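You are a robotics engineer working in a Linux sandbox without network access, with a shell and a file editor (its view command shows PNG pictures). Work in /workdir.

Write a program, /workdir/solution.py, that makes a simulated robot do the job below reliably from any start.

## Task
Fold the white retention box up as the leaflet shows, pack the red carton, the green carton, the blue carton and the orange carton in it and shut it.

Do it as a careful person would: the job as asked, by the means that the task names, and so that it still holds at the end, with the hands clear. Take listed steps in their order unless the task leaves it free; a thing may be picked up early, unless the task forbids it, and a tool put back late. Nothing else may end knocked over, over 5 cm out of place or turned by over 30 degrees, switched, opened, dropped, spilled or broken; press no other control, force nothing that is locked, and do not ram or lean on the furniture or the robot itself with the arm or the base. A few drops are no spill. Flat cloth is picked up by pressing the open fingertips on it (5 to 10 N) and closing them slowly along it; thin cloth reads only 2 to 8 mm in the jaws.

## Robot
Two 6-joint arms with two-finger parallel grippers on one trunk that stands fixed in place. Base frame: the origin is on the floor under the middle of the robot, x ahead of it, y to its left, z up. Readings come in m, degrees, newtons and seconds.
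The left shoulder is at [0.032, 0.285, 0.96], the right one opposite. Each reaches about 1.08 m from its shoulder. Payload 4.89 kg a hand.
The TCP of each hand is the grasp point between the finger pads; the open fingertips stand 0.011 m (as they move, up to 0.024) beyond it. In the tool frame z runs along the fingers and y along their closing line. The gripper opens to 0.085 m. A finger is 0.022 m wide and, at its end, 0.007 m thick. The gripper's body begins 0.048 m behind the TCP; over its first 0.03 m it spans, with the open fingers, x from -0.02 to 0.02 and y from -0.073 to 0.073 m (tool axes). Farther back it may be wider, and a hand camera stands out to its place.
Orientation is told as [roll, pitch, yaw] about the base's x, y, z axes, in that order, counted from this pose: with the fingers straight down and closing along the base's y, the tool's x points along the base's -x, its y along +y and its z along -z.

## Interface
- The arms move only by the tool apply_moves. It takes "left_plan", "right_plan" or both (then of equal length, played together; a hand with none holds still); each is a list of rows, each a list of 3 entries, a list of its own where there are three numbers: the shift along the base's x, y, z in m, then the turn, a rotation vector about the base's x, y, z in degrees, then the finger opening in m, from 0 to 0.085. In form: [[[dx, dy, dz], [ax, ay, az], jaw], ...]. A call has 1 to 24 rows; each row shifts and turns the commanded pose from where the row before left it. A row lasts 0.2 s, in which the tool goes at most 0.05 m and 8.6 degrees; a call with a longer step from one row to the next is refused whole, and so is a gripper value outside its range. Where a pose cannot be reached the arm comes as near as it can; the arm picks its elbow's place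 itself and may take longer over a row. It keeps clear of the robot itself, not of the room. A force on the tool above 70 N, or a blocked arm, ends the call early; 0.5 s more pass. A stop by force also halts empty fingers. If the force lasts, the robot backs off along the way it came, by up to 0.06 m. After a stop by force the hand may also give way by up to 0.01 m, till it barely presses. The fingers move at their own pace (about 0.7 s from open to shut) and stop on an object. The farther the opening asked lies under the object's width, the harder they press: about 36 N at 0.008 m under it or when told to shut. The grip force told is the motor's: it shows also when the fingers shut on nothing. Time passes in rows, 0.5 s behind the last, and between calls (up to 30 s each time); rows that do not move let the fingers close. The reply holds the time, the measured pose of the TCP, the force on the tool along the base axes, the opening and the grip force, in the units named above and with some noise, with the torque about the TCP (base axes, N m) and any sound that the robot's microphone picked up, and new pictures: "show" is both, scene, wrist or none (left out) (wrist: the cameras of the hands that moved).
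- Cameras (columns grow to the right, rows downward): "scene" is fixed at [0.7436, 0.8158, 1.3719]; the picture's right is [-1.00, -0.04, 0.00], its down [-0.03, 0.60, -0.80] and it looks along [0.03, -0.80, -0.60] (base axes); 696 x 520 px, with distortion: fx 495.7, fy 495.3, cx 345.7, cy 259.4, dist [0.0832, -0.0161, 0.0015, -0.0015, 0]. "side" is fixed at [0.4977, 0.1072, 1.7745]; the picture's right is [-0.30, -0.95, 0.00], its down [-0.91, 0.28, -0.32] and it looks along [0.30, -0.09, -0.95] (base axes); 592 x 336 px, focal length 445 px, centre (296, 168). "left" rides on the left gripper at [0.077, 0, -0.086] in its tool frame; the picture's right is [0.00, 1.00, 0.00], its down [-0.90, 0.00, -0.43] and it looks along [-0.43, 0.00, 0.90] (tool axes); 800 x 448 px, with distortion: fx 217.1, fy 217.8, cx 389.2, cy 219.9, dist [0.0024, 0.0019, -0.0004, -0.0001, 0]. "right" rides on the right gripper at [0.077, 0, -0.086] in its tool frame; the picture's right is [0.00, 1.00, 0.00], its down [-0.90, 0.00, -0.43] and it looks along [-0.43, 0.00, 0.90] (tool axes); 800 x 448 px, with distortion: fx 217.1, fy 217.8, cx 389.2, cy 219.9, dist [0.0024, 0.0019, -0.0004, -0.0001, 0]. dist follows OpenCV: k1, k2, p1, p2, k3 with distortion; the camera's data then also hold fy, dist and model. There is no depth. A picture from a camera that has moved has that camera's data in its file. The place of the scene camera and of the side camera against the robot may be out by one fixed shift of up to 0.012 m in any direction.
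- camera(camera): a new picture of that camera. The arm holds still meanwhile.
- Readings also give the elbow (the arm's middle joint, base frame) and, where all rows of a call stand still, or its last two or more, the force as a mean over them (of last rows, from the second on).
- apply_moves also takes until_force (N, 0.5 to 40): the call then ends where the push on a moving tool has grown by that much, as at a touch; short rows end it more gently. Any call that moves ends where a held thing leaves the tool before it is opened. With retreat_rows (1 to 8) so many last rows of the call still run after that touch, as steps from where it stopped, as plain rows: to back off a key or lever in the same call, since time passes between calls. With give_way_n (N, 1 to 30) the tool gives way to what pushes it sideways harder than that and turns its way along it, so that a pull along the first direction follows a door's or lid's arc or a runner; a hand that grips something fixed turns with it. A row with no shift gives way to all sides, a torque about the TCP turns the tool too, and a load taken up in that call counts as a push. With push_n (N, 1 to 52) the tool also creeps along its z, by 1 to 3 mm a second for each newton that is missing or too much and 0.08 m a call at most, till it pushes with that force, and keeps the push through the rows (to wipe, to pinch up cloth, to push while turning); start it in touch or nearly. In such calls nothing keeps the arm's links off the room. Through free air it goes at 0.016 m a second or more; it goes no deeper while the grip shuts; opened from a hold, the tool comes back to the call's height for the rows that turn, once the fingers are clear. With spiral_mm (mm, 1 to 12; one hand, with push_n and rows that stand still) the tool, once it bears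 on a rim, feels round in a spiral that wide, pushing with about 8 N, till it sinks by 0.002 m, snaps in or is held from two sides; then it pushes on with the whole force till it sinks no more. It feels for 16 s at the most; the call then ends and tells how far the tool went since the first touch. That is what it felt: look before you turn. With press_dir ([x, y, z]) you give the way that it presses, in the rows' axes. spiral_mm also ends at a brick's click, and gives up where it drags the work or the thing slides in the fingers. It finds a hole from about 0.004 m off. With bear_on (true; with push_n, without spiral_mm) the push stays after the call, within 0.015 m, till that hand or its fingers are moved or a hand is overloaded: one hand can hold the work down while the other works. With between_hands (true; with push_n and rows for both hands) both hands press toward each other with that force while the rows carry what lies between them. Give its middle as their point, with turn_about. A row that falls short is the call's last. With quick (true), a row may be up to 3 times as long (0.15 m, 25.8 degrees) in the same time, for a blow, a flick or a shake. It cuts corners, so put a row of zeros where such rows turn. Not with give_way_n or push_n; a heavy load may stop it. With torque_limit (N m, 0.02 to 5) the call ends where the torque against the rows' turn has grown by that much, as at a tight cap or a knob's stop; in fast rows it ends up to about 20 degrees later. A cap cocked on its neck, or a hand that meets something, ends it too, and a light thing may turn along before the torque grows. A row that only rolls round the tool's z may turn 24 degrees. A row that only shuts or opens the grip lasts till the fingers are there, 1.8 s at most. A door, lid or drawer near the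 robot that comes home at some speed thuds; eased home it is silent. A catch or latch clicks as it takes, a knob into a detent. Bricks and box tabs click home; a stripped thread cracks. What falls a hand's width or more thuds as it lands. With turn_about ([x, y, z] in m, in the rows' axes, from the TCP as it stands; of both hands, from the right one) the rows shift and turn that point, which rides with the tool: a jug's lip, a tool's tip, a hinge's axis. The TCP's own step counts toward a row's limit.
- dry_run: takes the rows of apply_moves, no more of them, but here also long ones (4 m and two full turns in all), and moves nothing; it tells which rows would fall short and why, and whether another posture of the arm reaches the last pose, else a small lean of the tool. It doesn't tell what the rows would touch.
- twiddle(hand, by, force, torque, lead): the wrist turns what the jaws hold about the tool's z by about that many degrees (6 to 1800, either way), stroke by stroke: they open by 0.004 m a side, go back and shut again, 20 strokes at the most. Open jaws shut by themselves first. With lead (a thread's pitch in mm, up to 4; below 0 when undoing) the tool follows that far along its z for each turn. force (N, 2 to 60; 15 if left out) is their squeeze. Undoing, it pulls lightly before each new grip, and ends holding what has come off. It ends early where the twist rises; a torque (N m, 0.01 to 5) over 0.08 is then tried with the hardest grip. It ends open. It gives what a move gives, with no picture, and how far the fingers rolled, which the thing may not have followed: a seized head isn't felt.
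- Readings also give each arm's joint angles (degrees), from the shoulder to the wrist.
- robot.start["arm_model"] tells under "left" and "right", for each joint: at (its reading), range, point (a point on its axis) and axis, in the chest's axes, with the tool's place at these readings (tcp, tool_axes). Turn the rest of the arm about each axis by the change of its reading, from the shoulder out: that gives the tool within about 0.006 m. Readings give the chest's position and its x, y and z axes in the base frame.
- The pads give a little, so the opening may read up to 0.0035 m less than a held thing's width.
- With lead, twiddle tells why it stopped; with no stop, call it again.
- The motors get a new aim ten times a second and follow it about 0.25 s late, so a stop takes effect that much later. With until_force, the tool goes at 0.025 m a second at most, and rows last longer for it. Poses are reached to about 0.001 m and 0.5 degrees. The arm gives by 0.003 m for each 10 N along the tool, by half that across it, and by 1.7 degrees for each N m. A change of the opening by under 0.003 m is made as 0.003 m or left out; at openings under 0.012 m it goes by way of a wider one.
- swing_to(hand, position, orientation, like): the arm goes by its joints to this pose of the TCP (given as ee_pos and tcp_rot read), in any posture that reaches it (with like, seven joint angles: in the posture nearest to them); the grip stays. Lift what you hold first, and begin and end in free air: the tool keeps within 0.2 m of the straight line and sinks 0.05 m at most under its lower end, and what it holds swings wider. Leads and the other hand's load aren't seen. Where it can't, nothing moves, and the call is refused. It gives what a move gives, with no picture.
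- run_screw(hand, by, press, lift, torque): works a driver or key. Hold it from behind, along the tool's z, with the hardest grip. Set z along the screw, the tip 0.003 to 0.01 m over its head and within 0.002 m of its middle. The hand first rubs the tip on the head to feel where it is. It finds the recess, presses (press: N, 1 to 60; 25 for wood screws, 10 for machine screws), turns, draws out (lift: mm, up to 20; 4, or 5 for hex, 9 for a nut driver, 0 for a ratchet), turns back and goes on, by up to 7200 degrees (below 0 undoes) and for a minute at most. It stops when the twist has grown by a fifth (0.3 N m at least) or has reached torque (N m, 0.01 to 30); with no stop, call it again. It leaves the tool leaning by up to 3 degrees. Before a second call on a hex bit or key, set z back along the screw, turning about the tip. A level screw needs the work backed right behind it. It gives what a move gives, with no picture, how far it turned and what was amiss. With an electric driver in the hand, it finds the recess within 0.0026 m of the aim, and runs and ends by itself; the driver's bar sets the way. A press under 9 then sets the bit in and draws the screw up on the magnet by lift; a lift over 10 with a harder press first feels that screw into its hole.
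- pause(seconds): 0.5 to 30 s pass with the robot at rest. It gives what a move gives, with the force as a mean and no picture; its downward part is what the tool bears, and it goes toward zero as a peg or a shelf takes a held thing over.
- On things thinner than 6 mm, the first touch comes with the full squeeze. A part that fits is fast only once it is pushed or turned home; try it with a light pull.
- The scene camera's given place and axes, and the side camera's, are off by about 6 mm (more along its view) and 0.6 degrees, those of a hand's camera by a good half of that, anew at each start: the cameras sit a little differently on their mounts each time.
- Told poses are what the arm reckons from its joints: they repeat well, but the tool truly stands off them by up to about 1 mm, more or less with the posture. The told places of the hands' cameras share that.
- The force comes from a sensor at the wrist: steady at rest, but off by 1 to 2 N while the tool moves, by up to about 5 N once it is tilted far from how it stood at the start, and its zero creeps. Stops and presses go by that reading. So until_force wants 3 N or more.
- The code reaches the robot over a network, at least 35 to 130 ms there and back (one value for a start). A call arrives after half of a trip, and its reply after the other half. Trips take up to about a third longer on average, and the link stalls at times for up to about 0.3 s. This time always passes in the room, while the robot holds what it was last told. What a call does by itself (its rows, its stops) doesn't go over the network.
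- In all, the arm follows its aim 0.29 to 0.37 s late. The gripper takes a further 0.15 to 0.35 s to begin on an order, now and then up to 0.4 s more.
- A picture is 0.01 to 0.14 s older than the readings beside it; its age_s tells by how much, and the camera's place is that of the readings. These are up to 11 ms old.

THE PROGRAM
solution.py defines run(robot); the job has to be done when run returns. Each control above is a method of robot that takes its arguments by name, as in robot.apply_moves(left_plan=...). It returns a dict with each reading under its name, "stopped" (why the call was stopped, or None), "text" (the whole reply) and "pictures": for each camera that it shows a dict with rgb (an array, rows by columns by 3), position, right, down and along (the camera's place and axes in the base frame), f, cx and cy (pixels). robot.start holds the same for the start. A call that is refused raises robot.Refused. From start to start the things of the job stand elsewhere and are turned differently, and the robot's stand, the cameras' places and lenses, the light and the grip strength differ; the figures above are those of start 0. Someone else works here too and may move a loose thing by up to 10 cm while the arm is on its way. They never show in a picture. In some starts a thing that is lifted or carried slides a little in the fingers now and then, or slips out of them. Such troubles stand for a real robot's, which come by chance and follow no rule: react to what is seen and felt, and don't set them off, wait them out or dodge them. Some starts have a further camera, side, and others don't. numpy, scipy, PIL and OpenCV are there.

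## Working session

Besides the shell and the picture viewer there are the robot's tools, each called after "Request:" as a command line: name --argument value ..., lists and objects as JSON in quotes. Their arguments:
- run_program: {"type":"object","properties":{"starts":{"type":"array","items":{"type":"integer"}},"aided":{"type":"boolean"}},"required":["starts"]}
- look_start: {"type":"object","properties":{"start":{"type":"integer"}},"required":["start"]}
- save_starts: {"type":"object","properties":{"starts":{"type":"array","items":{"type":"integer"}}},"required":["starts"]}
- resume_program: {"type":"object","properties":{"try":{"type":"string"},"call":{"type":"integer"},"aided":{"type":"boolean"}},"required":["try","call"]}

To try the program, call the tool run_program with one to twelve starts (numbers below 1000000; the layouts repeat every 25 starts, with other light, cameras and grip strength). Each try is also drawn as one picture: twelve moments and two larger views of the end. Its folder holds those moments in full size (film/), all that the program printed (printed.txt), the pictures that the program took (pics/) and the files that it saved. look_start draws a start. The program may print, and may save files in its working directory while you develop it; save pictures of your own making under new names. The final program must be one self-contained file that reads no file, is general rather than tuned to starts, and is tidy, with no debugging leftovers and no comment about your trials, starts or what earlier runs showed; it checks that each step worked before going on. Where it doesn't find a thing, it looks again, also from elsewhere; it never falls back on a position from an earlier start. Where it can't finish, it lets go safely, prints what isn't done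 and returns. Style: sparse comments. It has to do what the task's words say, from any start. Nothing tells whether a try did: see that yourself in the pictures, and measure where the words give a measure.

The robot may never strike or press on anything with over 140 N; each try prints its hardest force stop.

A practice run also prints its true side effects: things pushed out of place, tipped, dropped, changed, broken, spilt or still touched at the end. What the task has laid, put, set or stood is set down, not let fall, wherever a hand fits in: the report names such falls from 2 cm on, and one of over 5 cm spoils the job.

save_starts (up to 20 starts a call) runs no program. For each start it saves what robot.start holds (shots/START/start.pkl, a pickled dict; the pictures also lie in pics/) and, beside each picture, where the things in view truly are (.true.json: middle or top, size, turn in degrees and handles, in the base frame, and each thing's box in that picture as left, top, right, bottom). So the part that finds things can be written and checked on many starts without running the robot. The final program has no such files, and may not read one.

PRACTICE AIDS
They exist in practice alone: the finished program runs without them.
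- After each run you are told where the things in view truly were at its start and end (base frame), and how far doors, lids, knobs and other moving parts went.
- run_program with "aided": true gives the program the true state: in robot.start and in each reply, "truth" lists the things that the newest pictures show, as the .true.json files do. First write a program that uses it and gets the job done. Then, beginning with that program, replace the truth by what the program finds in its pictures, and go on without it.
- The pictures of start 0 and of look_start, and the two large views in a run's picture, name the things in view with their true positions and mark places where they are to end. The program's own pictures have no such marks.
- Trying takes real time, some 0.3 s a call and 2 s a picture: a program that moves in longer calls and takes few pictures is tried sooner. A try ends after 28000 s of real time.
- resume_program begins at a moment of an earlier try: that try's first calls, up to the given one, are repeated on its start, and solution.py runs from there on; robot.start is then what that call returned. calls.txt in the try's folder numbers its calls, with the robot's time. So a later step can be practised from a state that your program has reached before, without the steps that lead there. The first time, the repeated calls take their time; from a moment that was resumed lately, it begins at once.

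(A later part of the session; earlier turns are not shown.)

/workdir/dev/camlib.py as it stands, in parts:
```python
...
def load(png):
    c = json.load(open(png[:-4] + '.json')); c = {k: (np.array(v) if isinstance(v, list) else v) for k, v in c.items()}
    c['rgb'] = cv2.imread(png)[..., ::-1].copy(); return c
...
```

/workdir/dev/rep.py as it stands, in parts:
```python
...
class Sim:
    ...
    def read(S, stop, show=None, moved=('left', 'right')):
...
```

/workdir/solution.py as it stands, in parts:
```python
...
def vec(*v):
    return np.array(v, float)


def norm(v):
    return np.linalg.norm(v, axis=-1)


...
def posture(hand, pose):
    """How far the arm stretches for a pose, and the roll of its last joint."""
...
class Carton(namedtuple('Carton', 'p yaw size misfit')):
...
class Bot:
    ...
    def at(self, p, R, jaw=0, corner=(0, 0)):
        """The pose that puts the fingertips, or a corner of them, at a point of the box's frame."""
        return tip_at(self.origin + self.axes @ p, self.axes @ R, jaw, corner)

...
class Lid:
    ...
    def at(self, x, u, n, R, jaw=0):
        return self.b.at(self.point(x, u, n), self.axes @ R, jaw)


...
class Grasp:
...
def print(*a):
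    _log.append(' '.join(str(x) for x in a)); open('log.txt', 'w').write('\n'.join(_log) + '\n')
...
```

Request:
run_program --starts '[24,3,16,10,21,12]' --aided true

```text
start 24: the program ran to its end; ended at 847 s after 425 calls; force stops 0; side effects: none; picture: runs/053_start24/film.png
truly, at the start (base frame, m): white retention box middle [0.756, -0.029, 0.741], turned 154.0 degrees; red carton middle [1.026, 0.198, 0.75], turned 9.0 degrees; white retention box inside top [0.755, -0.031, 0.743], turned 154.0 degrees; green carton middle [0.883, 0.258, 0.75], turned 79.0 degrees; blue carton middle [0.702, -0.39, 0.75], turned -117.0 degrees; orange carton middle [1.102, -0.3, 0.75], turned 147.0 degrees; white retention box right front ear middle [0.694, 0.114, 0.741], turned to -0.0 degrees (shut 90.0, open 0.0); white retention box right side middle [0.65, 0.022, 0.741], turned to -0.0 degrees (shut 90.0, open 0.0); white retention box right lid wing middle [0.571, -0.167, 0.741], turned to 0.0 degrees (shut 90.0, open 0.0); white retention box lid flap middle [0.628, -0.295, 0.741], turned to 0.0 degrees (shut 90.0, open 0.0); white retention box lid middle [0.669, -0.211, 0.741], turned to -0.0 degrees (shut 90.0, open 0.0); white retention box right back ear middle [0.605, -0.071, 0.741], turned to 0.0 degrees (shut 90.0, open 0.0); white retention box back wall middle [0.711, -0.123, 0.741], turned to -0.0 degrees (shut 90.0, open 0.0); white retention box front wall middle [0.801, 0.064, 0.741], turned to -0.0 degrees (shut 90.0, open 0.0); white retention box wall top middle [0.814, 0.091, 0.741], turned to -0.0 degrees (shut 90.0, open 0.0); white retention box inner wall middle [0.827, 0.117, 0.741], turned to -0.0 degrees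 (shut 90.0, open 0.0)
truly, at the end (base frame, m): white retention box middle [0.684, 0.018, 0.741], turned -179.0 degrees; red carton middle [0.721, 0.045, 0.753], turned 1.0 degrees; white retention box inside top [0.685, 0.016, 0.743], turned -179.0 degrees; green carton middle [0.644, 0.043, 0.753], turned 1.0 degrees; blue carton middle [0.723, -0.009, 0.753], turned -178.0 degrees; orange carton middle [1.102, -0.3, 0.75], turned 147.0 degrees; white retention box lid flap middle [0.69, -0.212, 0.883], turned to 57.5 degrees (shut 90.0, open 0.0); white retention box left lid wing middle [0.776, -0.146, 0.835], turned to 88.7 degrees (shut 90.0, open 0.0); white retention box lid middle [0.689, -0.158, 0.817], turned to 0.1 degrees (shut 90.0, open 0.0); white retention box right lid wing middle [0.601, -0.15, 0.835], turned to 87.7 degrees (shut 90.0, open 0.0); white retention box wall top middle [0.683, 0.091, 0.794], turned to 94.5 degrees (shut 90.0, open 0.0); white retention box front wall middle [0.683, 0.095, 0.768], turned to 89.5 degrees (shut 90.0, open 0.0); white retention box left front ear middle [0.744, 0.093, 0.767], turned to 89.6 degrees (shut 90.0, open 0.0); white retention box inner wall middle [0.683, 0.088, 0.768], turned to 84.7 degrees (shut 90.0, open 0.0); white retention box right front ear middle [0.621, 0.09, 0.767], turned to 89.6 degrees (shut 90.0, open 0.0); white retention box back wall middle [0.687, -0.08, 0.758], turned to 37.5 degrees (shut 90.0, open 0.0)
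truly, parts that move: white retention box right front ear turns from 90 (shut) to 0 (open) degrees: -0 at the start, -70.2 to 143.8 on the way, 89.6 at the end; white retention box right side turns from 90 (shut) to 0 (open) degrees: -0 at the start, -0 to 158.4 on the way, 91.2 at the end; white retention box right lid wing turns from 90 (shut) to 0 (open) degrees: 0 at the start, 0 to 152.7 on the way, 87.7 at the end; white retention box lid flap turns from 90 (shut) to 0 (open) degrees: 0 at the start, 0 to 104.4 on the way, 57.5 at the end; white retention box lid turns from 90 (shut) to 0 (open) degrees: -0 at the start, -1.8 to 2.9 on the way, 0.1 at the end; white retention box right back ear turns from 90 (shut) to 0 (open) degrees: 0 at the start, -70.1 to 153.2 on the way, 89 at the end; white retention box back wall turns from 90 (shut) to 0 (open) degrees: -0 at the start, -1.1 to 88.7 on the way, 37.5 at the end; white retention box front wall turns from 90 (shut) to 0 (open) degrees: -0 at the start, -0.2 to 90.5 on the way, 89.5 at the end

start 3: the program ran to its end; ended at 967 s after 509 calls; force stops 0; side effects: none; picture: runs/053_start3/film.png
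truly, at the start (base frame, m): white retention box middle [0.774, -0.023, 0.741], turned -154.0 degrees; red carton middle [0.792, 0.31, 0.75], turned 28.0 degrees; white retention box inside top [0.775, -0.024, 0.743], turned -154.0 degrees; green carton middle [0.83, 0.218, 0.75], turned -120.0 degrees; blue carton middle [1.043, -0.315, 0.75], turned 175.0 degrees; orange carton middle [0.688, -0.361, 0.75], turned 10.0 degrees; white retention box right lid wing middle [0.768, -0.253, 0.741], turned to 0.0 degrees (shut 90.0, open 0.0); white retention box right back ear middle [0.714, -0.167, 0.741], turned to 0.0 degrees (shut 90.0, open 0.0); white retention box inner wall middle [0.703, 0.123, 0.741], turned to -0.0 degrees (shut 90.0, open 0.0); white retention box lid flap middle [0.904, -0.287, 0.741], turned to 0.0 degrees (shut 90.0, open 0.0); white retention box lid middle [0.863, -0.203, 0.741], turned to 0.0 degrees (shut 90.0, open 0.0); white retention box right front ear middle [0.623, 0.018, 0.741], turned to -0.0 degrees (shut 90.0, open 0.0); white retention box wall top middle [0.716, 0.097, 0.741], turned to -0.0 degrees (shut 90.0, open 0.0); white retention box right side middle [0.668, -0.075, 0.741], turned to 0.0 degrees (shut 90.0, open 0.0); white retention box front wall middle [0.729, 0.07, 0.741], turned to -0.0 degrees (shut 90.0, open 0.0); white retention box back wall middle [0.82, -0.115, 0.741], turned to -0.0 degrees (shut 90.0, open 0.0)
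truly, at the end (base frame, m): white retention box middle [0.681, 0.021, 0.741], turned -180.0 degrees; red carton middle [0.718, 0.049, 0.753], turned 1.0 degrees; white retention box inside top [0.681, 0.019, 0.743], turned -180.0 degrees; green carton middle [0.643, 0.048, 0.753], turned -179.0 degrees; blue carton middle [0.72, -0.006, 0.753], turned -179.0 degrees; orange carton middle [0.643, -0.006, 0.753], turned 1.0 degrees; white retention box wall top middle [0.68, 0.094, 0.794], turned to 94.4 degrees (shut 90.0, open 0.0); white retention box front wall middle [0.68, 0.098, 0.768], turned to 89.5 degrees (shut 90.0, open 0.0); white retention box left front ear middle [0.743, 0.095, 0.768], turned to 89.6 degrees (shut 90.0, open 0.0); white retention box lid flap middle [0.681, 0.086, 0.774], turned to 87.9 degrees (shut 90.0, open 0.0); white retention box inner wall middle [0.681, 0.09, 0.768], turned to 84.8 degrees (shut 90.0, open 0.0); white retention box right front ear middle [0.618, 0.094, 0.768], turned to 89.6 degrees (shut 90.0, open 0.0); white retention box back wall middle [0.682, -0.057, 0.768], turned to 87.5 degrees (shut 90.0, open 0.0); white retention box left back ear middle [0.744, -0.052, 0.768], turned to 89.5 degrees (shut 90.0, open 0.0); white retention box right back ear middle [0.619, -0.053, 0.768], turned to 89.5 degrees (shut 90.0, open 0.0); white retention box lid middle [0.681, 0.014, 0.795], turned to 91.8 degrees (shut 90.0, open 0.0)
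truly, parts that move: white retention box right lid wing turns from 90 (shut) to 0 (open) degrees: 0 at the start, 0 to 153.3 on the way, 88.1 at the end; white retention box right back ear turns from 90 (shut) to 0 (open) degrees: 0 at the start, -60.1 to 152.2 on the way, 89.5 at the end; white retention box inner wall turns from 90 (shut) to 0 (open) degrees: -0 at the start, -0 to 109.7 on the way, 84.8 at the end; white retention box lid flap turns from 90 (shut) to 0 (open) degrees: 0 at the start, 0 to 107.9 on the way, 87.9 at the end; white retention box lid turns from 90 (shut) to 0 (open) degrees: 0 at the start, -1.6 to 91.8 on the way, 91.8 at the end; white retention box right front ear turns from 90 (shut) to 0 (open) degrees: -0 at the start, -60.2 to 144.5 on the way, 89.6 at the end; white retention box wall top turns from 90 (shut) to 0 (open) degrees: -0 at the start, -0 to 98.5 on the way, 94.4 at the end; white retention box right side turns from 90 (shut) to 0 (open) degrees: 0 at the start, -1.6 to 155.4 on the way, 89.7 at the end

start 16: the program ran to its end; ended at 940 s after 507 calls; force stops 0; side effects: none; picture: runs/053_start16/film.png
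truly, at the start (base frame, m): white retention box middle [0.731, 0.002, 0.741], turned -170.0 degrees; red carton middle [0.896, 0.138, 0.75], turned -54.0 degrees; white retention box inside top [0.731, 0.0, 0.743], turned -170.0 degrees; green carton middle [0.73, 0.429, 0.75], turned -176.0 degrees; blue carton middle [0.844, -0.366, 0.75], turned -177.0 degrees; orange carton middle [0.976, -0.302, 0.75], turned 3.0 degrees; white retention box right lid wing middle [0.661, -0.219, 0.741], turned to 0.0 degrees (shut 90.0, open 0.0); white retention box lid flap middle [0.783, -0.288, 0.741], turned to 0.0 degrees (shut 90.0, open 0.0); white retention box right back ear middle [0.633, -0.12, 0.741], turned to 0.0 degrees (shut 90.0, open 0.0); white retention box lid middle [0.766, -0.196, 0.741], turned to 0.0 degrees (shut 90.0, open 0.0); white retention box inner wall middle [0.702, 0.162, 0.741], turned to -0.0 degrees (shut 90.0, open 0.0); white retention box wall top middle [0.707, 0.133, 0.741], turned to -0.0 degrees (shut 90.0, open 0.0); white retention box right front ear middle [0.596, 0.082, 0.741], turned to -0.0 degrees (shut 90.0, open 0.0); white retention box back wall middle [0.749, -0.1, 0.741], turned to -0.0 degrees (shut 90.0, open 0.0); white retention box front wall middle [0.712, 0.103, 0.741], turned to -0.0 degrees (shut 90.0, open 0.0); white retention box right side middle [0.614, -0.019, 0.741], turned to -0.0 degrees (shut 90.0, open 0.0)
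truly, at the end (base frame, m): white retention box middle [0.626, 0.129, 0.741], turned -180.0 degrees; red carton middle [0.665, 0.156, 0.753], turned 0.0 degrees; white retention box inside top [0.626, 0.127, 0.743], turned -180.0 degrees; green carton middle [0.587, 0.156, 0.753], turned -180.0 degrees; blue carton middle [0.664, 0.101, 0.753], turned 180.0 degrees; orange carton middle [0.588, 0.101, 0.753], turned 0.0 degrees; white retention box wall top middle [0.625, 0.203, 0.794], turned to 93.8 degrees (shut 90.0, open 0.0); white retention box left front ear middle [0.688, 0.203, 0.768], turned to 89.6 degrees (shut 90.0, open 0.0); white retention box front wall middle [0.625, 0.206, 0.768], turned to 89.5 degrees (shut 90.0, open 0.0); white retention box inner wall middle [0.625, 0.199, 0.768], turned to 85.4 degrees (shut 90.0, open 0.0); white retention box left side middle [0.717, 0.129, 0.768], turned to 89.7 degrees (shut 90.0, open 0.0); white retention box right front ear middle [0.563, 0.202, 0.768], turned to 89.6 degrees (shut 90.0, open 0.0); white retention box lid flap middle [0.626, -0.009, 0.932], turned to 60.5 degrees (shut 90.0, open 0.0); white retention box left lid wing middle [0.712, 0.014, 0.857], turned to 91.8 degrees (shut 90.0, open 0.0); white retention box right side middle [0.534, 0.129, 0.768], turned to 90.5 degrees (shut 90.0, open 0.0); white retention box left back ear middle [0.688, 0.055, 0.768], turned to 88.7 degrees (shut 90.0, open 0.0)
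truly, parts that move: white retention box right lid wing turns from 90 (shut) to 0 (open) degrees: 0 at the start, 0 to 153.1 on the way, 84.7 at the end; white retention box lid flap turns from 90 (shut) to 0 (open) degrees: 0 at the start, -1.4 to 108.7 on the way, 60.5 at the end; white retention box right back ear turns from 90 (shut) to 0 (open) degrees: 0 at the start, -70.7 to 150.7 on the way, 88 at the end; white retention box lid turns from 90 (shut) to 0 (open) degrees: 0 at the start, -1.8 to 58.7 on the way, 28.4 at the end; white retention box inner wall turns from 90 (shut) to 0 (open) degrees: -0 at the start, -0 to 109.5 on the way, 85.4 at the end; white retention box wall top turns from 90 (shut) to 0 (open) degrees: -0 at the start, -0.2 to 98.6 on the way, 93.8 at the end; white retention box right front ear turns from 90 (shut) to 0 (open) degrees: -0 at the start, -70.8 to 145.3 on the way, 89.6 at the end; white retention box back wall turns from 90 (shut) to 0 (open) degrees: -0 at the start, -1.2 to 91 on the way, 45.4 at the end

start 10: the program ran to its end; ended at 978 s after 531 calls; force stops 0; side effects: none; picture: runs/053_start10/film.png
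truly, at the start (base frame, m): white retention box middle [0.787, -0.1, 0.741], turned 146.0 degrees; red carton middle [0.708, 0.243, 0.75], turned 148.0 degrees; white retention box inside top [0.786, -0.101, 0.743], turned 146.0 degrees; green carton middle [0.854, 0.179, 0.75], turned 33.0 degrees; blue carton middle [0.921, -0.28, 0.75], turned 101.0 degrees; orange carton middle [0.824, -0.391, 0.75], turned -72.0 degrees; white retention box lid flap middle [0.622, -0.344, 0.741], turned to 0.0 degrees (shut 90.0, open 0.0); white retention box right lid wing middle [0.584, -0.209, 0.741], turned to 0.0 degrees (shut 90.0, open 0.0); white retention box lid middle [0.674, -0.267, 0.741], turned to 0.0 degrees (shut 90.0, open 0.0); white retention box right back ear middle [0.632, -0.119, 0.741], turned to 0.0 degrees (shut 90.0, open 0.0); white retention box left lid wing middle [0.761, -0.329, 0.741], turned to 0.0 degrees (shut 90.0, open 0.0); white retention box back wall middle [0.729, -0.185, 0.741], turned to -0.0 degrees (shut 90.0, open 0.0); white retention box right front ear middle [0.747, 0.051, 0.741], turned to -0.0 degrees (shut 90.0, open 0.0); white retention box right side middle [0.69, -0.034, 0.741], turned to 0.0 degrees (shut 90.0, open 0.0); white retention box left back ear middle [0.827, -0.251, 0.741], turned to 0.0 degrees (shut 90.0, open 0.0)
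truly, at the end (base frame, m): white retention box middle [0.679, 0.07, 0.741], turned 173.0 degrees; red carton middle [0.721, 0.089, 0.753], turned 174.0 degrees; white retention box inside top [0.679, 0.068, 0.743], turned 173.0 degrees; green carton middle [0.647, 0.1, 0.753], turned -9.0 degrees; blue carton middle [0.714, 0.036, 0.753], turned 173.0 degrees; orange carton middle [0.638, 0.044, 0.753], turned -7.0 degrees; white retention box lid flap middle [0.658, -0.098, 0.921], turned to 58.9 degrees (shut 90.0, open 0.0); white retention box wall top middle [0.689, 0.142, 0.794], turned to 94.0 degrees (shut 90.0, open 0.0); white retention box left lid wing middle [0.749, -0.074, 0.85], turned to 87.8 degrees (shut 90.0, open 0.0); white retention box front wall middle [0.689, 0.146, 0.768], turned to 89.5 degrees (shut 90.0, open 0.0); white retention box lid middle [0.66, -0.079, 0.838], turned to 27.8 degrees (shut 90.0, open 0.0); white retention box inner wall middle [0.688, 0.139, 0.768], turned to 85.2 degrees (shut 90.0, open 0.0); white retention box left front ear middle [0.75, 0.134, 0.768], turned to 89.6 degrees (shut 90.0, open 0.0); white retention box right front ear middle [0.627, 0.15, 0.768], turned to 89.6 degrees (shut 90.0, open 0.0); white retention box right lid wing middle [0.575, -0.051, 0.85], turned to 87.5 degrees (shut 90.0, open 0.0); white retention box left side middle [0.77, 0.058, 0.768], turned to 89.7 degrees (shut 90.0, open 0.0)
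truly, parts that move: white retention box lid flap turns from 90 (shut) to 0 (open) degrees: 0 at the start, -0.1 to 106.5 on the way, 58.9 at the end; white retention box right lid wing turns from 90 (shut) to 0 (open) degrees: 0 at the start, 0 to 152.8 on the way, 87.5 at the end; white retention box lid turns from 90 (shut) to 0 (open) degrees: 0 at the start, -1.4 to 59.7 on the way, 27.8 at the end; white retention box right back ear turns from 90 (shut) to 0 (open) degrees: 0 at the start, -68.8 to 152.8 on the way, 87.5 at the end; white retention box left lid wing turns from 90 (shut) to 0 (open) degrees: 0 at the start, 0 to 153.6 on the way, 87.8 at the end; white retention box back wall turns from 90 (shut) to 0 (open) degrees: -0 at the start, -1.1 to 90.9 on the way, 36.7 at the end; white retention box right front ear turns from 90 (shut) to 0 (open) degrees: -0 at the start, -68.8 to 145.8 on the way, 89.6 at the end; white retention box right side turns from 90 (shut) to 0 (open) degrees: 0 at the start, -1.2 to 158 on the way, 90.6 at the end

start 21: the program ran to its end; ended at 896 s after 486 calls; force stops 0; side effects: none; picture: runs/053_start21/film.png
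truly, at the start (base frame, m): white retention box middle [0.812, -0.219, 0.741], turned -13.0 degrees; red carton middle [0.888, 0.305, 0.75], turned -96.0 degrees; white retention box inside top [0.812, -0.217, 0.743], turned -13.0 degrees; green carton middle [0.815, 0.225, 0.75], turned 32.0 degrees; blue carton middle [0.786, -0.508, 0.75], turned 29.0 degrees; orange carton middle [1.06, -0.404, 0.75], turned -94.0 degrees; white retention box left lid wing middle [0.754, 0.005, 0.741], turned to 0.0 degrees (shut 90.0, open 0.0); white retention box left back ear middle [0.72, -0.092, 0.741], turned to 0.0 degrees (shut 90.0, open 0.0); white retention box left front ear middle [0.673, -0.291, 0.741], turned to -0.0 degrees (shut 90.0, open 0.0); white retention box lid flap middle [0.879, 0.068, 0.741], turned to 0.0 degrees (shut 90.0, open 0.0); white retention box lid middle [0.858, -0.023, 0.741], turned to 0.0 degrees (shut 90.0, open 0.0); white retention box inner wall middle [0.774, -0.377, 0.741], turned to -0.0 degrees (shut 90.0, open 0.0); white retention box wall top middle [0.781, -0.348, 0.741], turned to -0.0 degrees (shut 90.0, open 0.0); white retention box back wall middle [0.835, -0.118, 0.741], turned to -0.0 degrees (shut 90.0, open 0.0); white retention box left side middle [0.697, -0.192, 0.741], turned to -0.0 degrees (shut 90.0, open 0.0); white retention box front wall middle [0.788, -0.319, 0.741], turned to -0.0 degrees (shut 90.0, open 0.0)
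truly, at the end (base frame, m): white retention box middle [0.679, -0.019, 0.741], turned -1.0 degrees; red carton middle [0.718, 0.007, 0.753], turned 179.0 degrees; white retention box inside top [0.679, -0.017, 0.743], turned -1.0 degrees; green carton middle [0.642, 0.009, 0.753], turned -1.0 degrees; blue carton middle [0.718, -0.047, 0.753], turned -2.0 degrees; orange carton middle [1.06, -0.404, 0.75], turned -94.0 degrees; white retention box lid flap middle [0.684, 0.211, 0.882], turned to 59.5 degrees (shut 90.0, open 0.0); white retention box right lid wing middle [0.77, 0.146, 0.835], turned to 88.5 degrees (shut 90.0, open 0.0); white retention box lid middle [0.683, 0.157, 0.817], turned to -0.0 degrees (shut 90.0, open 0.0); white retention box left lid wing middle [0.595, 0.149, 0.835], turned to 87.8 degrees (shut 90.0, open 0.0); white retention box wall top middle [0.678, -0.092, 0.794], turned to 94.5 degrees (shut 90.0, open 0.0); white retention box right front ear middle [0.74, -0.093, 0.768], turned to 89.6 degrees (shut 90.0, open 0.0); white retention box front wall middle [0.678, -0.096, 0.768], turned to 89.5 degrees (shut 90.0, open 0.0); white retention box inner wall middle [0.678, -0.089, 0.768], turned to 84.7 degrees (shut 90.0, open 0.0); white retention box left front ear middle [0.616, -0.091, 0.767], turned to 89.6 degrees (shut 90.0, open 0.0); white retention box back wall middle [0.681, 0.079, 0.758], turned to 37.3 degrees (shut 90.0, open 0.0)
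truly, parts that move: white retention box left lid wing turns from 90 (shut) to 0 (open) degrees: 0 at the start, 0 to 152.8 on the way, 87.8 at the end; white retention box left back ear turns from 90 (shut) to 0 (open) degrees: 0 at the start, -68.9 to 152.9 on the way, 88.7 at the end; white retention box left front ear turns from 90 (shut) to 0 (open) degrees: -0 at the start, -68.9 to 143.1 on the way, 89.6 at the end; white retention box lid flap turns from 90 (shut) to 0 (open) degrees: 0 at the start, 0 to 107.2 on the way, 59.5 at the end; white retention box lid turns from 90 (shut) to 0 (open) degrees: 0 at the start, -1.8 to 2.9 on the way, -0 at the end; white retention box inner wall turns from 90 (shut) to 0 (open) degrees: -0 at the start, -0 to 108.9 on the way, 84.7 at the end; white retention box wall top turns from 90 (shut) to 0 (open) degrees: -0 at the start, -0 to 98.6 on the way, 94.5 at the end; white retention box back wall turns from 90 (shut) to 0 (open) degrees: -0 at the start, -1.2 to 89.3 on the way, 37.3 at the end

start 12: the program ran to its end; ended at 952 s after 515 calls; force stops 0; side effects: none; picture: runs/053_start12/film.png
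truly, at the start (base frame, m): white retention box middle [0.76, -0.068, 0.741], turned 4.0 degrees; red carton middle [0.657, 0.297, 0.75], turned 54.0 degrees; white retention box inside top [0.76, -0.066, 0.743], turned 4.0 degrees; green carton middle [0.85, 0.307, 0.75], turned -45.0 degrees; blue carton middle [0.777, -0.441, 0.75], turned -138.0 degrees; orange carton middle [0.693, -0.361, 0.75], turned -8.0 degrees; white retention box left lid wing middle [0.639, 0.129, 0.741], turned to 0.0 degrees (shut 90.0, open 0.0); white retention box lid flap middle [0.739, 0.226, 0.741], turned to 0.0 degrees (shut 90.0, open 0.0); white retention box lid middle [0.746, 0.133, 0.741], turned to 0.0 degrees (shut 90.0, open 0.0); white retention box inner wall middle [0.772, -0.23, 0.741], turned to -0.0 degrees (shut 90.0, open 0.0); white retention box left front ear middle [0.65, -0.179, 0.741], turned to -0.0 degrees (shut 90.0, open 0.0); white retention box wall top middle [0.77, -0.2, 0.741], turned to -0.0 degrees (shut 90.0, open 0.0); white retention box front wall middle [0.768, -0.171, 0.741], turned to -0.0 degrees (shut 90.0, open 0.0); white retention box left back ear middle [0.635, 0.026, 0.741], turned to 0.0 degrees (shut 90.0, open 0.0); white retention box back wall middle [0.753, 0.035, 0.741], turned to -0.0 degrees (shut 90.0, open 0.0); white retention box right lid wing middle [0.852, 0.144, 0.741], turned to 0.0 degrees (shut 90.0, open 0.0)
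truly, at the end (base frame, m): white retention box middle [0.681, -0.115, 0.741], turned -12.0 degrees; red carton middle [0.725, -0.096, 0.753], turned -12.0 degrees; white retention box inside top [0.682, -0.113, 0.743], turned -12.0 degrees; green carton middle [0.649, -0.08, 0.753], turned -12.0 degrees; blue carton middle [0.713, -0.15, 0.753], turned 167.0 degrees; orange carton middle [0.637, -0.134, 0.753], turned -12.0 degrees; white retention box wall top middle [0.665, -0.186, 0.794], turned to 93.9 degrees (shut 90.0, open 0.0); white retention box lid flap middle [0.724, 0.08, 0.904], turned to 58.1 degrees (shut 90.0, open 0.0); white retention box right front ear middle [0.726, -0.2, 0.768], turned to 89.6 degrees (shut 90.0, open 0.0); white retention box front wall middle [0.665, -0.19, 0.768], turned to 89.5 degrees (shut 90.0, open 0.0); white retention box inner wall middle [0.666, -0.183, 0.768], turned to 85.4 degrees (shut 90.0, open 0.0); white retention box left front ear middle [0.605, -0.173, 0.767], turned to 89.6 degrees (shut 90.0, open 0.0); white retention box right side middle [0.77, -0.134, 0.768], turned to 90.1 degrees (shut 90.0, open 0.0); white retention box lid middle [0.717, 0.047, 0.826], turned to 22.8 degrees (shut 90.0, open 0.0); white retention box left lid wing middle [0.625, 0.053, 0.84], turned to 77.6 degrees (shut 90.0, open 0.0); white retention box left side middle [0.592, -0.095, 0.768], turned to 91.0 degrees (shut 90.0, open 0.0)
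truly, parts that move: white retention box left lid wing turns from 90 (shut) to 0 (open) degrees: 0 at the start, 0 to 152.7 on the way, 77.6 at the end; white retention box lid flap turns from 90 (shut) to 0 (open) degrees: 0 at the start, -2.2 to 109 on the way, 58.1 at the end; white retention box lid turns from 90 (shut) to 0 (open) degrees: 0 at the start, -1.6 to 58.9 on the way, 22.8 at the end; white retention box inner wall turns from 90 (shut) to 0 (open) degrees: -0 at the start, -0 to 109.3 on the way, 85.4 at the end; white retention box left front ear turns from 90 (shut) to 0 (open) degrees: -0 at the start, -71.1 to 144.1 on the way, 89.6 at the end; white retention box wall top turns from 90 (shut) to 0 (open) degrees: -0 at the start, -0 to 99 on the way, 93.9 at the end; white retention box front wall turns from 90 (shut) to 0 (open) degrees: -0 at the start, -0.1 to 90.5 on the way, 89.5 at the end; white retention box left back ear turns from 90 (shut) to 0 (open) degrees: 0 at the start, -71 to 152.1 on the way, 88.1 at the end
```

```bash
cd /workdir; for s in 24 21; do echo "#### $s"; sed -n '/== step 13 /,$p' runs/053_start$s/log.txt | cut -c1-150 | tail -12; done; for s in 3 16; do echo "#### $s"; ./show 053_start$s 14; done
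```

```text
#### 24
== step 13 pack the orange carton call 420
Stopped: the orange carton is out of reach. Not done: pack the orange carton; shut the lid; push the box away from the table's edge; end.
#### 21
  . pick 454 r tip [ 387.  -375.2   94.6] F [ 0.2 -0.8  0.8] w 85.1
  carton orange None None
  carton orange (array([1059. , -405.1]), 86, 21, np.float64(0.9)) [-1.  -1.1]
  grasp orange right 54
  . pick 464 r tip [ 388.1 -376.4   94.4] F [ 0.2 -1.1  0.3] w 85.1
  carton orange None None
  carton orange (array([1058.1, -404.5]), 86, 21, np.float64(0.9)) [-1.9 -0.5]
  grasp orange right 54
  . pick 474 r tip [ 386.5 -376.4   94.4] F [ 0.4 -1.1  0.7] w 85.1
  carton orange None None
  carton orange (array([1058.1, -404.8]), 86, 21, np.float64(0.7)) [-1.9 -0.8]
Stopped: the orange carton could not be gripped. Not done: pack the orange carton; shut the lid; push the box away from the table's edge; end.
#### 3
== step 14 shut the lid call 471
 . shut 474 r tip [-15.3 -65.4 61.8] F [-3.9 -0. 29.1] w 0.0
 . shut 476 l tip [-73.8 88.7 154.3] F [-0.8 0.7 -2.1] w 0.0
 . shut 477 l tip [-0.3 54.5 107.4] F [-1.8 4.3 -1.3] w 0.0
 . lower 478 l tip [0.2 40.9 97.7] F [-1.9 3.9 -0.3] w 0.0
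 . lower 479 l tip [-0.3 34.5 91.6] F [-0.5 4.5 1.1] w 0.0
 . shut 481 r tip [-15.6 -115.1 72.2] F [1.1 0.4 2.] w 0.0
 . lower 482 l tip [0. 33.4 75.7] F [-0. 1.6 1.] w 0.0
 . shut 484 r tip [-0.1 -72.8 57.9] F [0.4 -1.6 0.9] w 0.0
 . lower 485 l tip [-0.1 29.5 65.5] F [-0.8 5.1 5.2] w 0.0
 . lower 487 l tip [0.1 28.6 58.5] F [-0.2 1.4 3.4] w 0.0
 . shut 490 r tip [0.3 -52.1 60.2] F [0.6 -0.1 1.7] w 0.0
L51 attempt t=947 [631.2 -21.5 -0.3] sup 0.78 err [0.2 -1.5 -0.3] inner=94(85) back=91 lid=90(92) flap=106(88) NW=90(88) FW=90(88)
== step 15 push the box away from the table's edge call 497
 . push_in 501 r tip [-52.9 -0.2 16.5] F [-2.7 1.6 2.5] w 0.0
L52 attempt t=963 [680.9 -21.9 -0.6] sup 0.79 err [-0.1 -0.9 -0.6] inner=94(85) flap=106(88)
== step 16 end call 509
#### 16
== step 14 shut the lid call 471
 . shut 474 r tip [-14.3 -65.1 62.4] F [-6.5 -0.6 29.9] w 0.0
 . shut 476 l tip [-74.4 88.8 154.6] F [2.7 1.8 -1.4] w 0.0
 . shut 477 l tip [-0.3 54.8 107.3] F [-1.2 5.4 -0.2] w 0.0
 . lower 478 l tip [1.2 42.2 100.1] F [-0.7 8.2 3.] w 0.0
 . lower 479 l tip [2.9 41.4 100.3] F [0.4 26.7 22.3] w 0.0
 . shut 481 r tip [-14.7 -115.3 70.8] F [-0.6 0.4 -1.1] w 0.0
 . lower 482 l tip [0.6 32.6 77.4] F [0.4 0.7 3.5] w 0.0
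 . shut 484 r tip [0.2 -72.7 57.7] F [0.7 -0.4 0.] w 0.0
 . lower 485 l tip [-0.2 30.8 66.2] F [0.5 3. 6.1] w 0.0
 . lower 487 l tip [0.6 27.7 59.8] F [0.1 2.7 5.2] w 0.0
 . shut 490 r tip [-0.4 -51.2 59.3] F [0.4 0.2 -0.2] w 0.0
 !! look failed 50
 !! look failed 51
Stopped: the box is not in sight. Not done: shut the lid; push the box away from the table's edge; end.
```

```bash
cd /workdir; ./show 053_start16 6 11 | grep -v "^ \. \(lift\|press_wing\)" ; for s in 3 10 12 21 24; do echo "## $s"; ./show 053_start$s 8 9 | grep "^L" ; done; for s in 10 12; do ./show 053_start$s 14 | head -8; done; sed -n 1,40p dev/e4.py
```

```text
== step 6 fold the back wall up call 262
L30 hold t=507 [628.8 -22.9 0.] sup 0.85 err [0.8 -0.9 0.]
L31 attempt t=528 [629.5 -22.8 -0.1] sup 0.83 err [0.5 -0.8 -0.1] back=35 lid=1(0)
== step 7 fold the wings and the flap call 278
L32 hold t=537 [629.7 -23.2 -0.1] sup 0.87 err [0.7 -1.2 -0.1]
L33 attempt t=606 [632.2 -22.2 0.1] sup 0.83 err [0.2 -1.2 0.1] back=36 lid=2(0) flap=61(60) NW=57 FW=61(61)
== step 8 set the wings upright call 313
L34 hold t=616 [632.5 -22.4 0.] sup 0.86 err [0.5 -1.4 0.]
L35 press_wings t=636 [633.7 -21.8 -0.4] sup 0.90 err [0.7 -0.8 -0.4] back=7(7) lid=-1 NW=88
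L36 attempt t=658 [633.6 -21.6 -0.1] sup 0.87 err [0.6 -0.6 -0.1] back=3 lid=-1 FW=86(86)
L37 hold t=668 [633.8 -21.6 -0.2] sup 0.87 err [0.8 -0.6 -0.2]
L38 attempt t=689 [634.2 -21.8 -0.2] sup 0.86 err [0.2 -0.8 -0.2] back=2 lid=-1 FW=91(92)
== step 9 raise the back wall again call 359
L39 attempt t=708 [625.5 -20.7 0.1] sup 0.84 err [0.5 -0.7 0.1] far=90
L40 hold t=716 [625.8 -20.7 0.] sup 0.86 err [0.8 -0.7 0.]
L41 attempt t=736 [626.9 -20.2 -0.1] sup 0.84 err [0.9 -1.2 -0.1] back=38 lid=2(0)
== step 10 pack the red carton call 386
L43 pack t=768 [626.9 -20.3 -0.1] sup 0.81 err [0.9 -1.3 -0.1] inner=94(85)
== step 11 pack the green carton call 407
## 3
L38 hold t=686 [627.9 -20.3 0.1] sup 0.81 err [0.9 -1.3 0.1]
L39 press_wings t=707 [628.8 -19.6 -0.4] sup 0.86 err [-0.2 -1.6 -0.4] back=4(7) lid=2 NW=88
L40 attempt t=731 [628.7 -19.6 0.1] sup 0.86 err [0.7 -1.6 0.1] back=2 lid=0 FW=88(88)
## 10
L35 hold t=606 [633.4 -19.3 -0.4] sup 0.85 err [-0.6 -0.3 -0.4] inner=92(85)
L36 press_wings t=624 [635.5 -19.2 -0.8] sup 0.90 err [0.5 -0.2 0.2] inner=92(85) back=5(6) lid=-1 NW=87
L37 attempt t=647 [634.7 -18.7 -0.4] sup 0.83 err [-0.3 0.3 -0.4] inner=92(85) back=4 lid=-2 FW=88(88)
## 12
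L34 hold t=597 [629.8 -21.2 0.7] sup 0.81 err [-0.2 -0.2 -0.3] inner=92(85)
L35 press_wings t=616 [631.2 -20.7 0.3] sup 0.82 err [0.2 0.3 0.3] inner=92(85) back=7(7) lid=-2 NW=88
L36 attempt t=638 [630.6 -20.9 0.7] sup 0.85 err [-0.4 0.1 -0.3] inner=93(85) back=4 lid=-1 FW=88(88)
## 21
L34 hold t=642 [676.2 -20.2 -0.9] sup 0.82 err [-0.8 -1.2 0.1] inner=92(85)
L35 press_wings t=663 [677.8 -19.7 -1.4] sup 0.85 err [-0.2 -0.7 -0.4] inner=92(85) back=7(7) lid=-3 NW=88
L36 attempt t=687 [677.5 -20. -1.] sup 0.81 err [-0.5 -1. -0.] inner=92(85) back=3 lid=-2 FW=89(88)
## 24
L32 hold t=636 [680.2 -18.9 -1.4] sup 0.85 err [-1.8 0.1 -0.4] front=93(90) top=102(95)
L33 press_wings t=656 [682.1 -18.7 -1.7] sup 0.87 err [-0.9 -0.7 -0.7] front=93(90) top=102(95) back=9(7) lid=-4 NW=88
L34 attempt t=681 [682.5 -18.5 -1.2] sup 0.74 err [-0.5 -0.5 -0.2] top=102(95) back=5 lid=-2 FW=88(89)
== step 14 shut the lid call 456
 . shut 459 r tip [-15.6 -65.3 62.4] F [-6.6 0.1 30.4] w 0.0
 . shut 461 l tip [-74.3 89.1 155.] F [0.2 0.3 0.] w 0.0
 . shut 462 l tip [-0.3 54.5 107.2] F [-0.7 2. 0.7] w 0.0
 . lower 463 l tip [0.2 42.5 98.9] F [-1. 4.5 3.7] w 0.0
 . lower 464 l tip [3.8 40.3 100.2] F [1.9 22.2 20.3] w 0.0
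 . shut 466 r tip [-15.8 -115.6 72.3] F [-0.4 0.9 2.] w 0.0
 . lower 467 l tip [0.2 33.2 77.3] F [-0.1 1.2 5.2] w 0.0
== step 14 shut the lid call 440
 . shut 443 r tip [-15.7 -65.4 61.7] F [-6. -1.7 28.6] w 0.0
 . shut 445 l tip [-74. 90.2 154.6] F [0.6 1.4 0.8] w 0.0
 . shut 446 l tip [0.2 54.6 106.3] F [-1.1 0.9 0.8] w 0.0
 . lower 447 l tip [0. 41.6 99.9] F [-0.5 4.2 2.5] w 0.0
 . lower 448 l tip [3.3 40.9 99.7] F [0.8 23.6 20.2] w 0.0
 . shut 450 r tip [-15.1 -115.1 71.9] F [-0.1 -1.5 2.6] w 0.0
 . lower 451 l tip [0.2 32.7 77.] F [1.7 0.8 3.6] w 0.0
import pickle, sys, glob
N = {'left side': 'LS', 'right side': 'RS', 'left front ear': 'LFE', 'right front ear': 'RFE', 'left back ear': 'LBE', 'right back ear': 'RBE', 'front wall': 'front'}
for run in sys.argv[1:]:
    L = pickle.load(open(glob.glob('/workdir/runs/%s*' % run)[0] + '/looks.pkl', 'rb')); print(run, 'side', L[-1]['side']); last = None
    for i, r in enumerate(L):
        s = ' '.join('%s=%.1f' % (a, r['truth']['white retention box ' + n]['now']) for n, a in N.items() if 'white retention box ' + n in r['fresh'] and abs(r['truth']['white retention box ' + n]['now']) > 20)
        if s and s != last and i < 34: print('  L%d' % i, r['tag'], r['call'], s)
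        last = s
```

```bash
cd /workdir; cat > tmp/r1.py <<'EOF'
import sys; sys.path.insert(0,'/workdir')
exec(open('/workdir/solution.py').read().split('# ---- development')[0])
c = Carton(vec(1102, 300, 750), -147, vec(66,36,21), 0)
for q in range(4):
  for lean in (44,-44,-50,-54,-58):
    for skew in (0,-20,20,-35,35):
        g = Grasp(c, L, q, lean, skew); s,r = posture(L, g.at()); s2,_=posture(L,g.at(28))
        if s<815: print(q, lean, skew, round(s), round(s2), round(r))
import pickle, glob, json
far=[]
for d in sorted(glob.glob('/workdir/shots/*')):
    T={}
    for f in glob.glob(d+'/pics/*.true.json'):
        t=json.load(open(f)); 
        for x in (t['things'] if isinstance(t,dict) else t): T[x['name']]=x
    for n,x in T.items():
        if 'carton' in n:
            p=np.array(x['centre'][:2])*1000; far.append((round(norm([p[0]-60,abs(p[1])-420])), d.split('/')[-1], n, p, x['yaw']))
for f in sorted(far,key=lambda f:-f[0])[:10]: print(f)
EOF
python tmp/r1.py; grep -n "tool_axes\|arm_model" -r dev/*.py | head -3; python - <<'EOF'
import pickle; s=pickle.load(open('/workdir/shots/0/start.pkl','rb')); print(s['arm_model']['left'])
EOF
```

```text
0 44 -20 803 800 11
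0 44 -35 792 790 -2
1 -44 20 813 811 145
1 -44 35 800 797 160
1 -50 20 807 804 147
1 -50 35 793 789 161
1 -54 20 806 802 149
1 -54 35 790 786 163
1 -58 20 806 802 151
1 -58 35 790 785 164
2 -44 -20 803 800 -169
2 -44 -35 792 790 178
2 -50 -20 797 793 -170
2 -50 -35 785 781 178
2 -54 -20 795 791 -171
2 -54 -35 782 778 178
2 -58 -20 795 790 -172
2 -58 -35 781 776 178
3 44 20 813 811 -35
3 44 35 800 797 -20
(1049, '24', 'orange carton', array([1102., -300.]), 147.0)
(1000, '21', 'orange carton', array([1060., -404.]), -94.0)
(991, '24', 'red carton', array([1026.,  198.]), 9.0)
(989, '3', 'blue carton', array([1043., -315.]), 175.0)
(974, '20', 'orange carton', array([1027., -302.]), 112.0)
(961, '17', 'green carton', array([1016.,  319.]), -51.0)
(960, '23', 'red carton', array([1009.,  275.]), -173.0)
(936, '13', 'green carton', array([980., 249.]), 52.0)
(936, '17', 'orange carton', array([ 996., -393.]), -172.0)
(933, '4', 'red carton', array([975., 240.]), 160.0)
dev/core.py:41:        odd = [k + ': ' + str(o[k]) for k in o if not (k in ('stopped', 'text', 'time_s', 'chest position', 'chest axes', 'pictures', 'truth', 'arm_model', 'taken') or k.split('_')[0] in (L, F) or 'allow' in k or k.startswith('stop'))]
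dev/lib1.py:26:        odd = [k + ': ' + str(o[k]) for k in o if not (k in ('stopped', 'text', 'time_s', 'chest position', 'chest axes', 'pictures', 'truth', 'arm_model', 'taken') or k.split('_')[0] in (L, F) or 'allow' in k or k.startswith('stop'))]
{'at': [11.82, 3.48, 0.0, 99.77, 103.27, 89.99, 11.8], 'range': [[-170.0, 170.0], [-95.0, 112.0], [0.0, 0.0], [2.0, 164.0], [-66.0, 273.0], [-170.0, 170.0], [-175.0, 175.0]], 'point': [[0.06, 0.42, 0.0], [0.0317, 0.2849, 0.0], [0.0317, 0.2849, 0.0], [0.0839, 0.4079, 0.4242], [0.4573, 0.3297, 0.3343], [0.4313, 0.2054, 0.3343], [0.5292, 0.1849, 0.2344]], 'axis': [[0.0, 0.0, -1.0], [0.2049, 0.9788, 0.0], [0.0, 0.0, 0.0], [0.2049, 0.9788, 0.0], [-0.2049, -0.9788, 0.0], [0.9788, -0.2049, 0.0002], [-0.0001, 0.0003, 1.0]], 'slides': [False, False, False, False, False, False, False], 'tcp': [0.5292, 0.1848, 0.0923], 'tool_axes': [[-1.0, 0.0005, -0.0001], [0.0005, 1.0, -0.0003], [0.0001, -0.0003, -1.0]]}
```

```bash
cd /workdir; ls runs/053_start21/pics | tail -24 | tr '\n' ' '
```

```text
497_right.json 497_right.png 498_scene.json 498_scene.png 502_right.json 502_right.png 503_scene.json 503_scene.png 506_left.json 506_left.png 507_right.json 507_right.png 508_scene.json 508_scene.png 512_right.json 512_right.png 513_scene.json 513_scene.png 516_left.json 516_left.png 517_right.json 517_right.png 518_scene.json 518_scene.png 
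```

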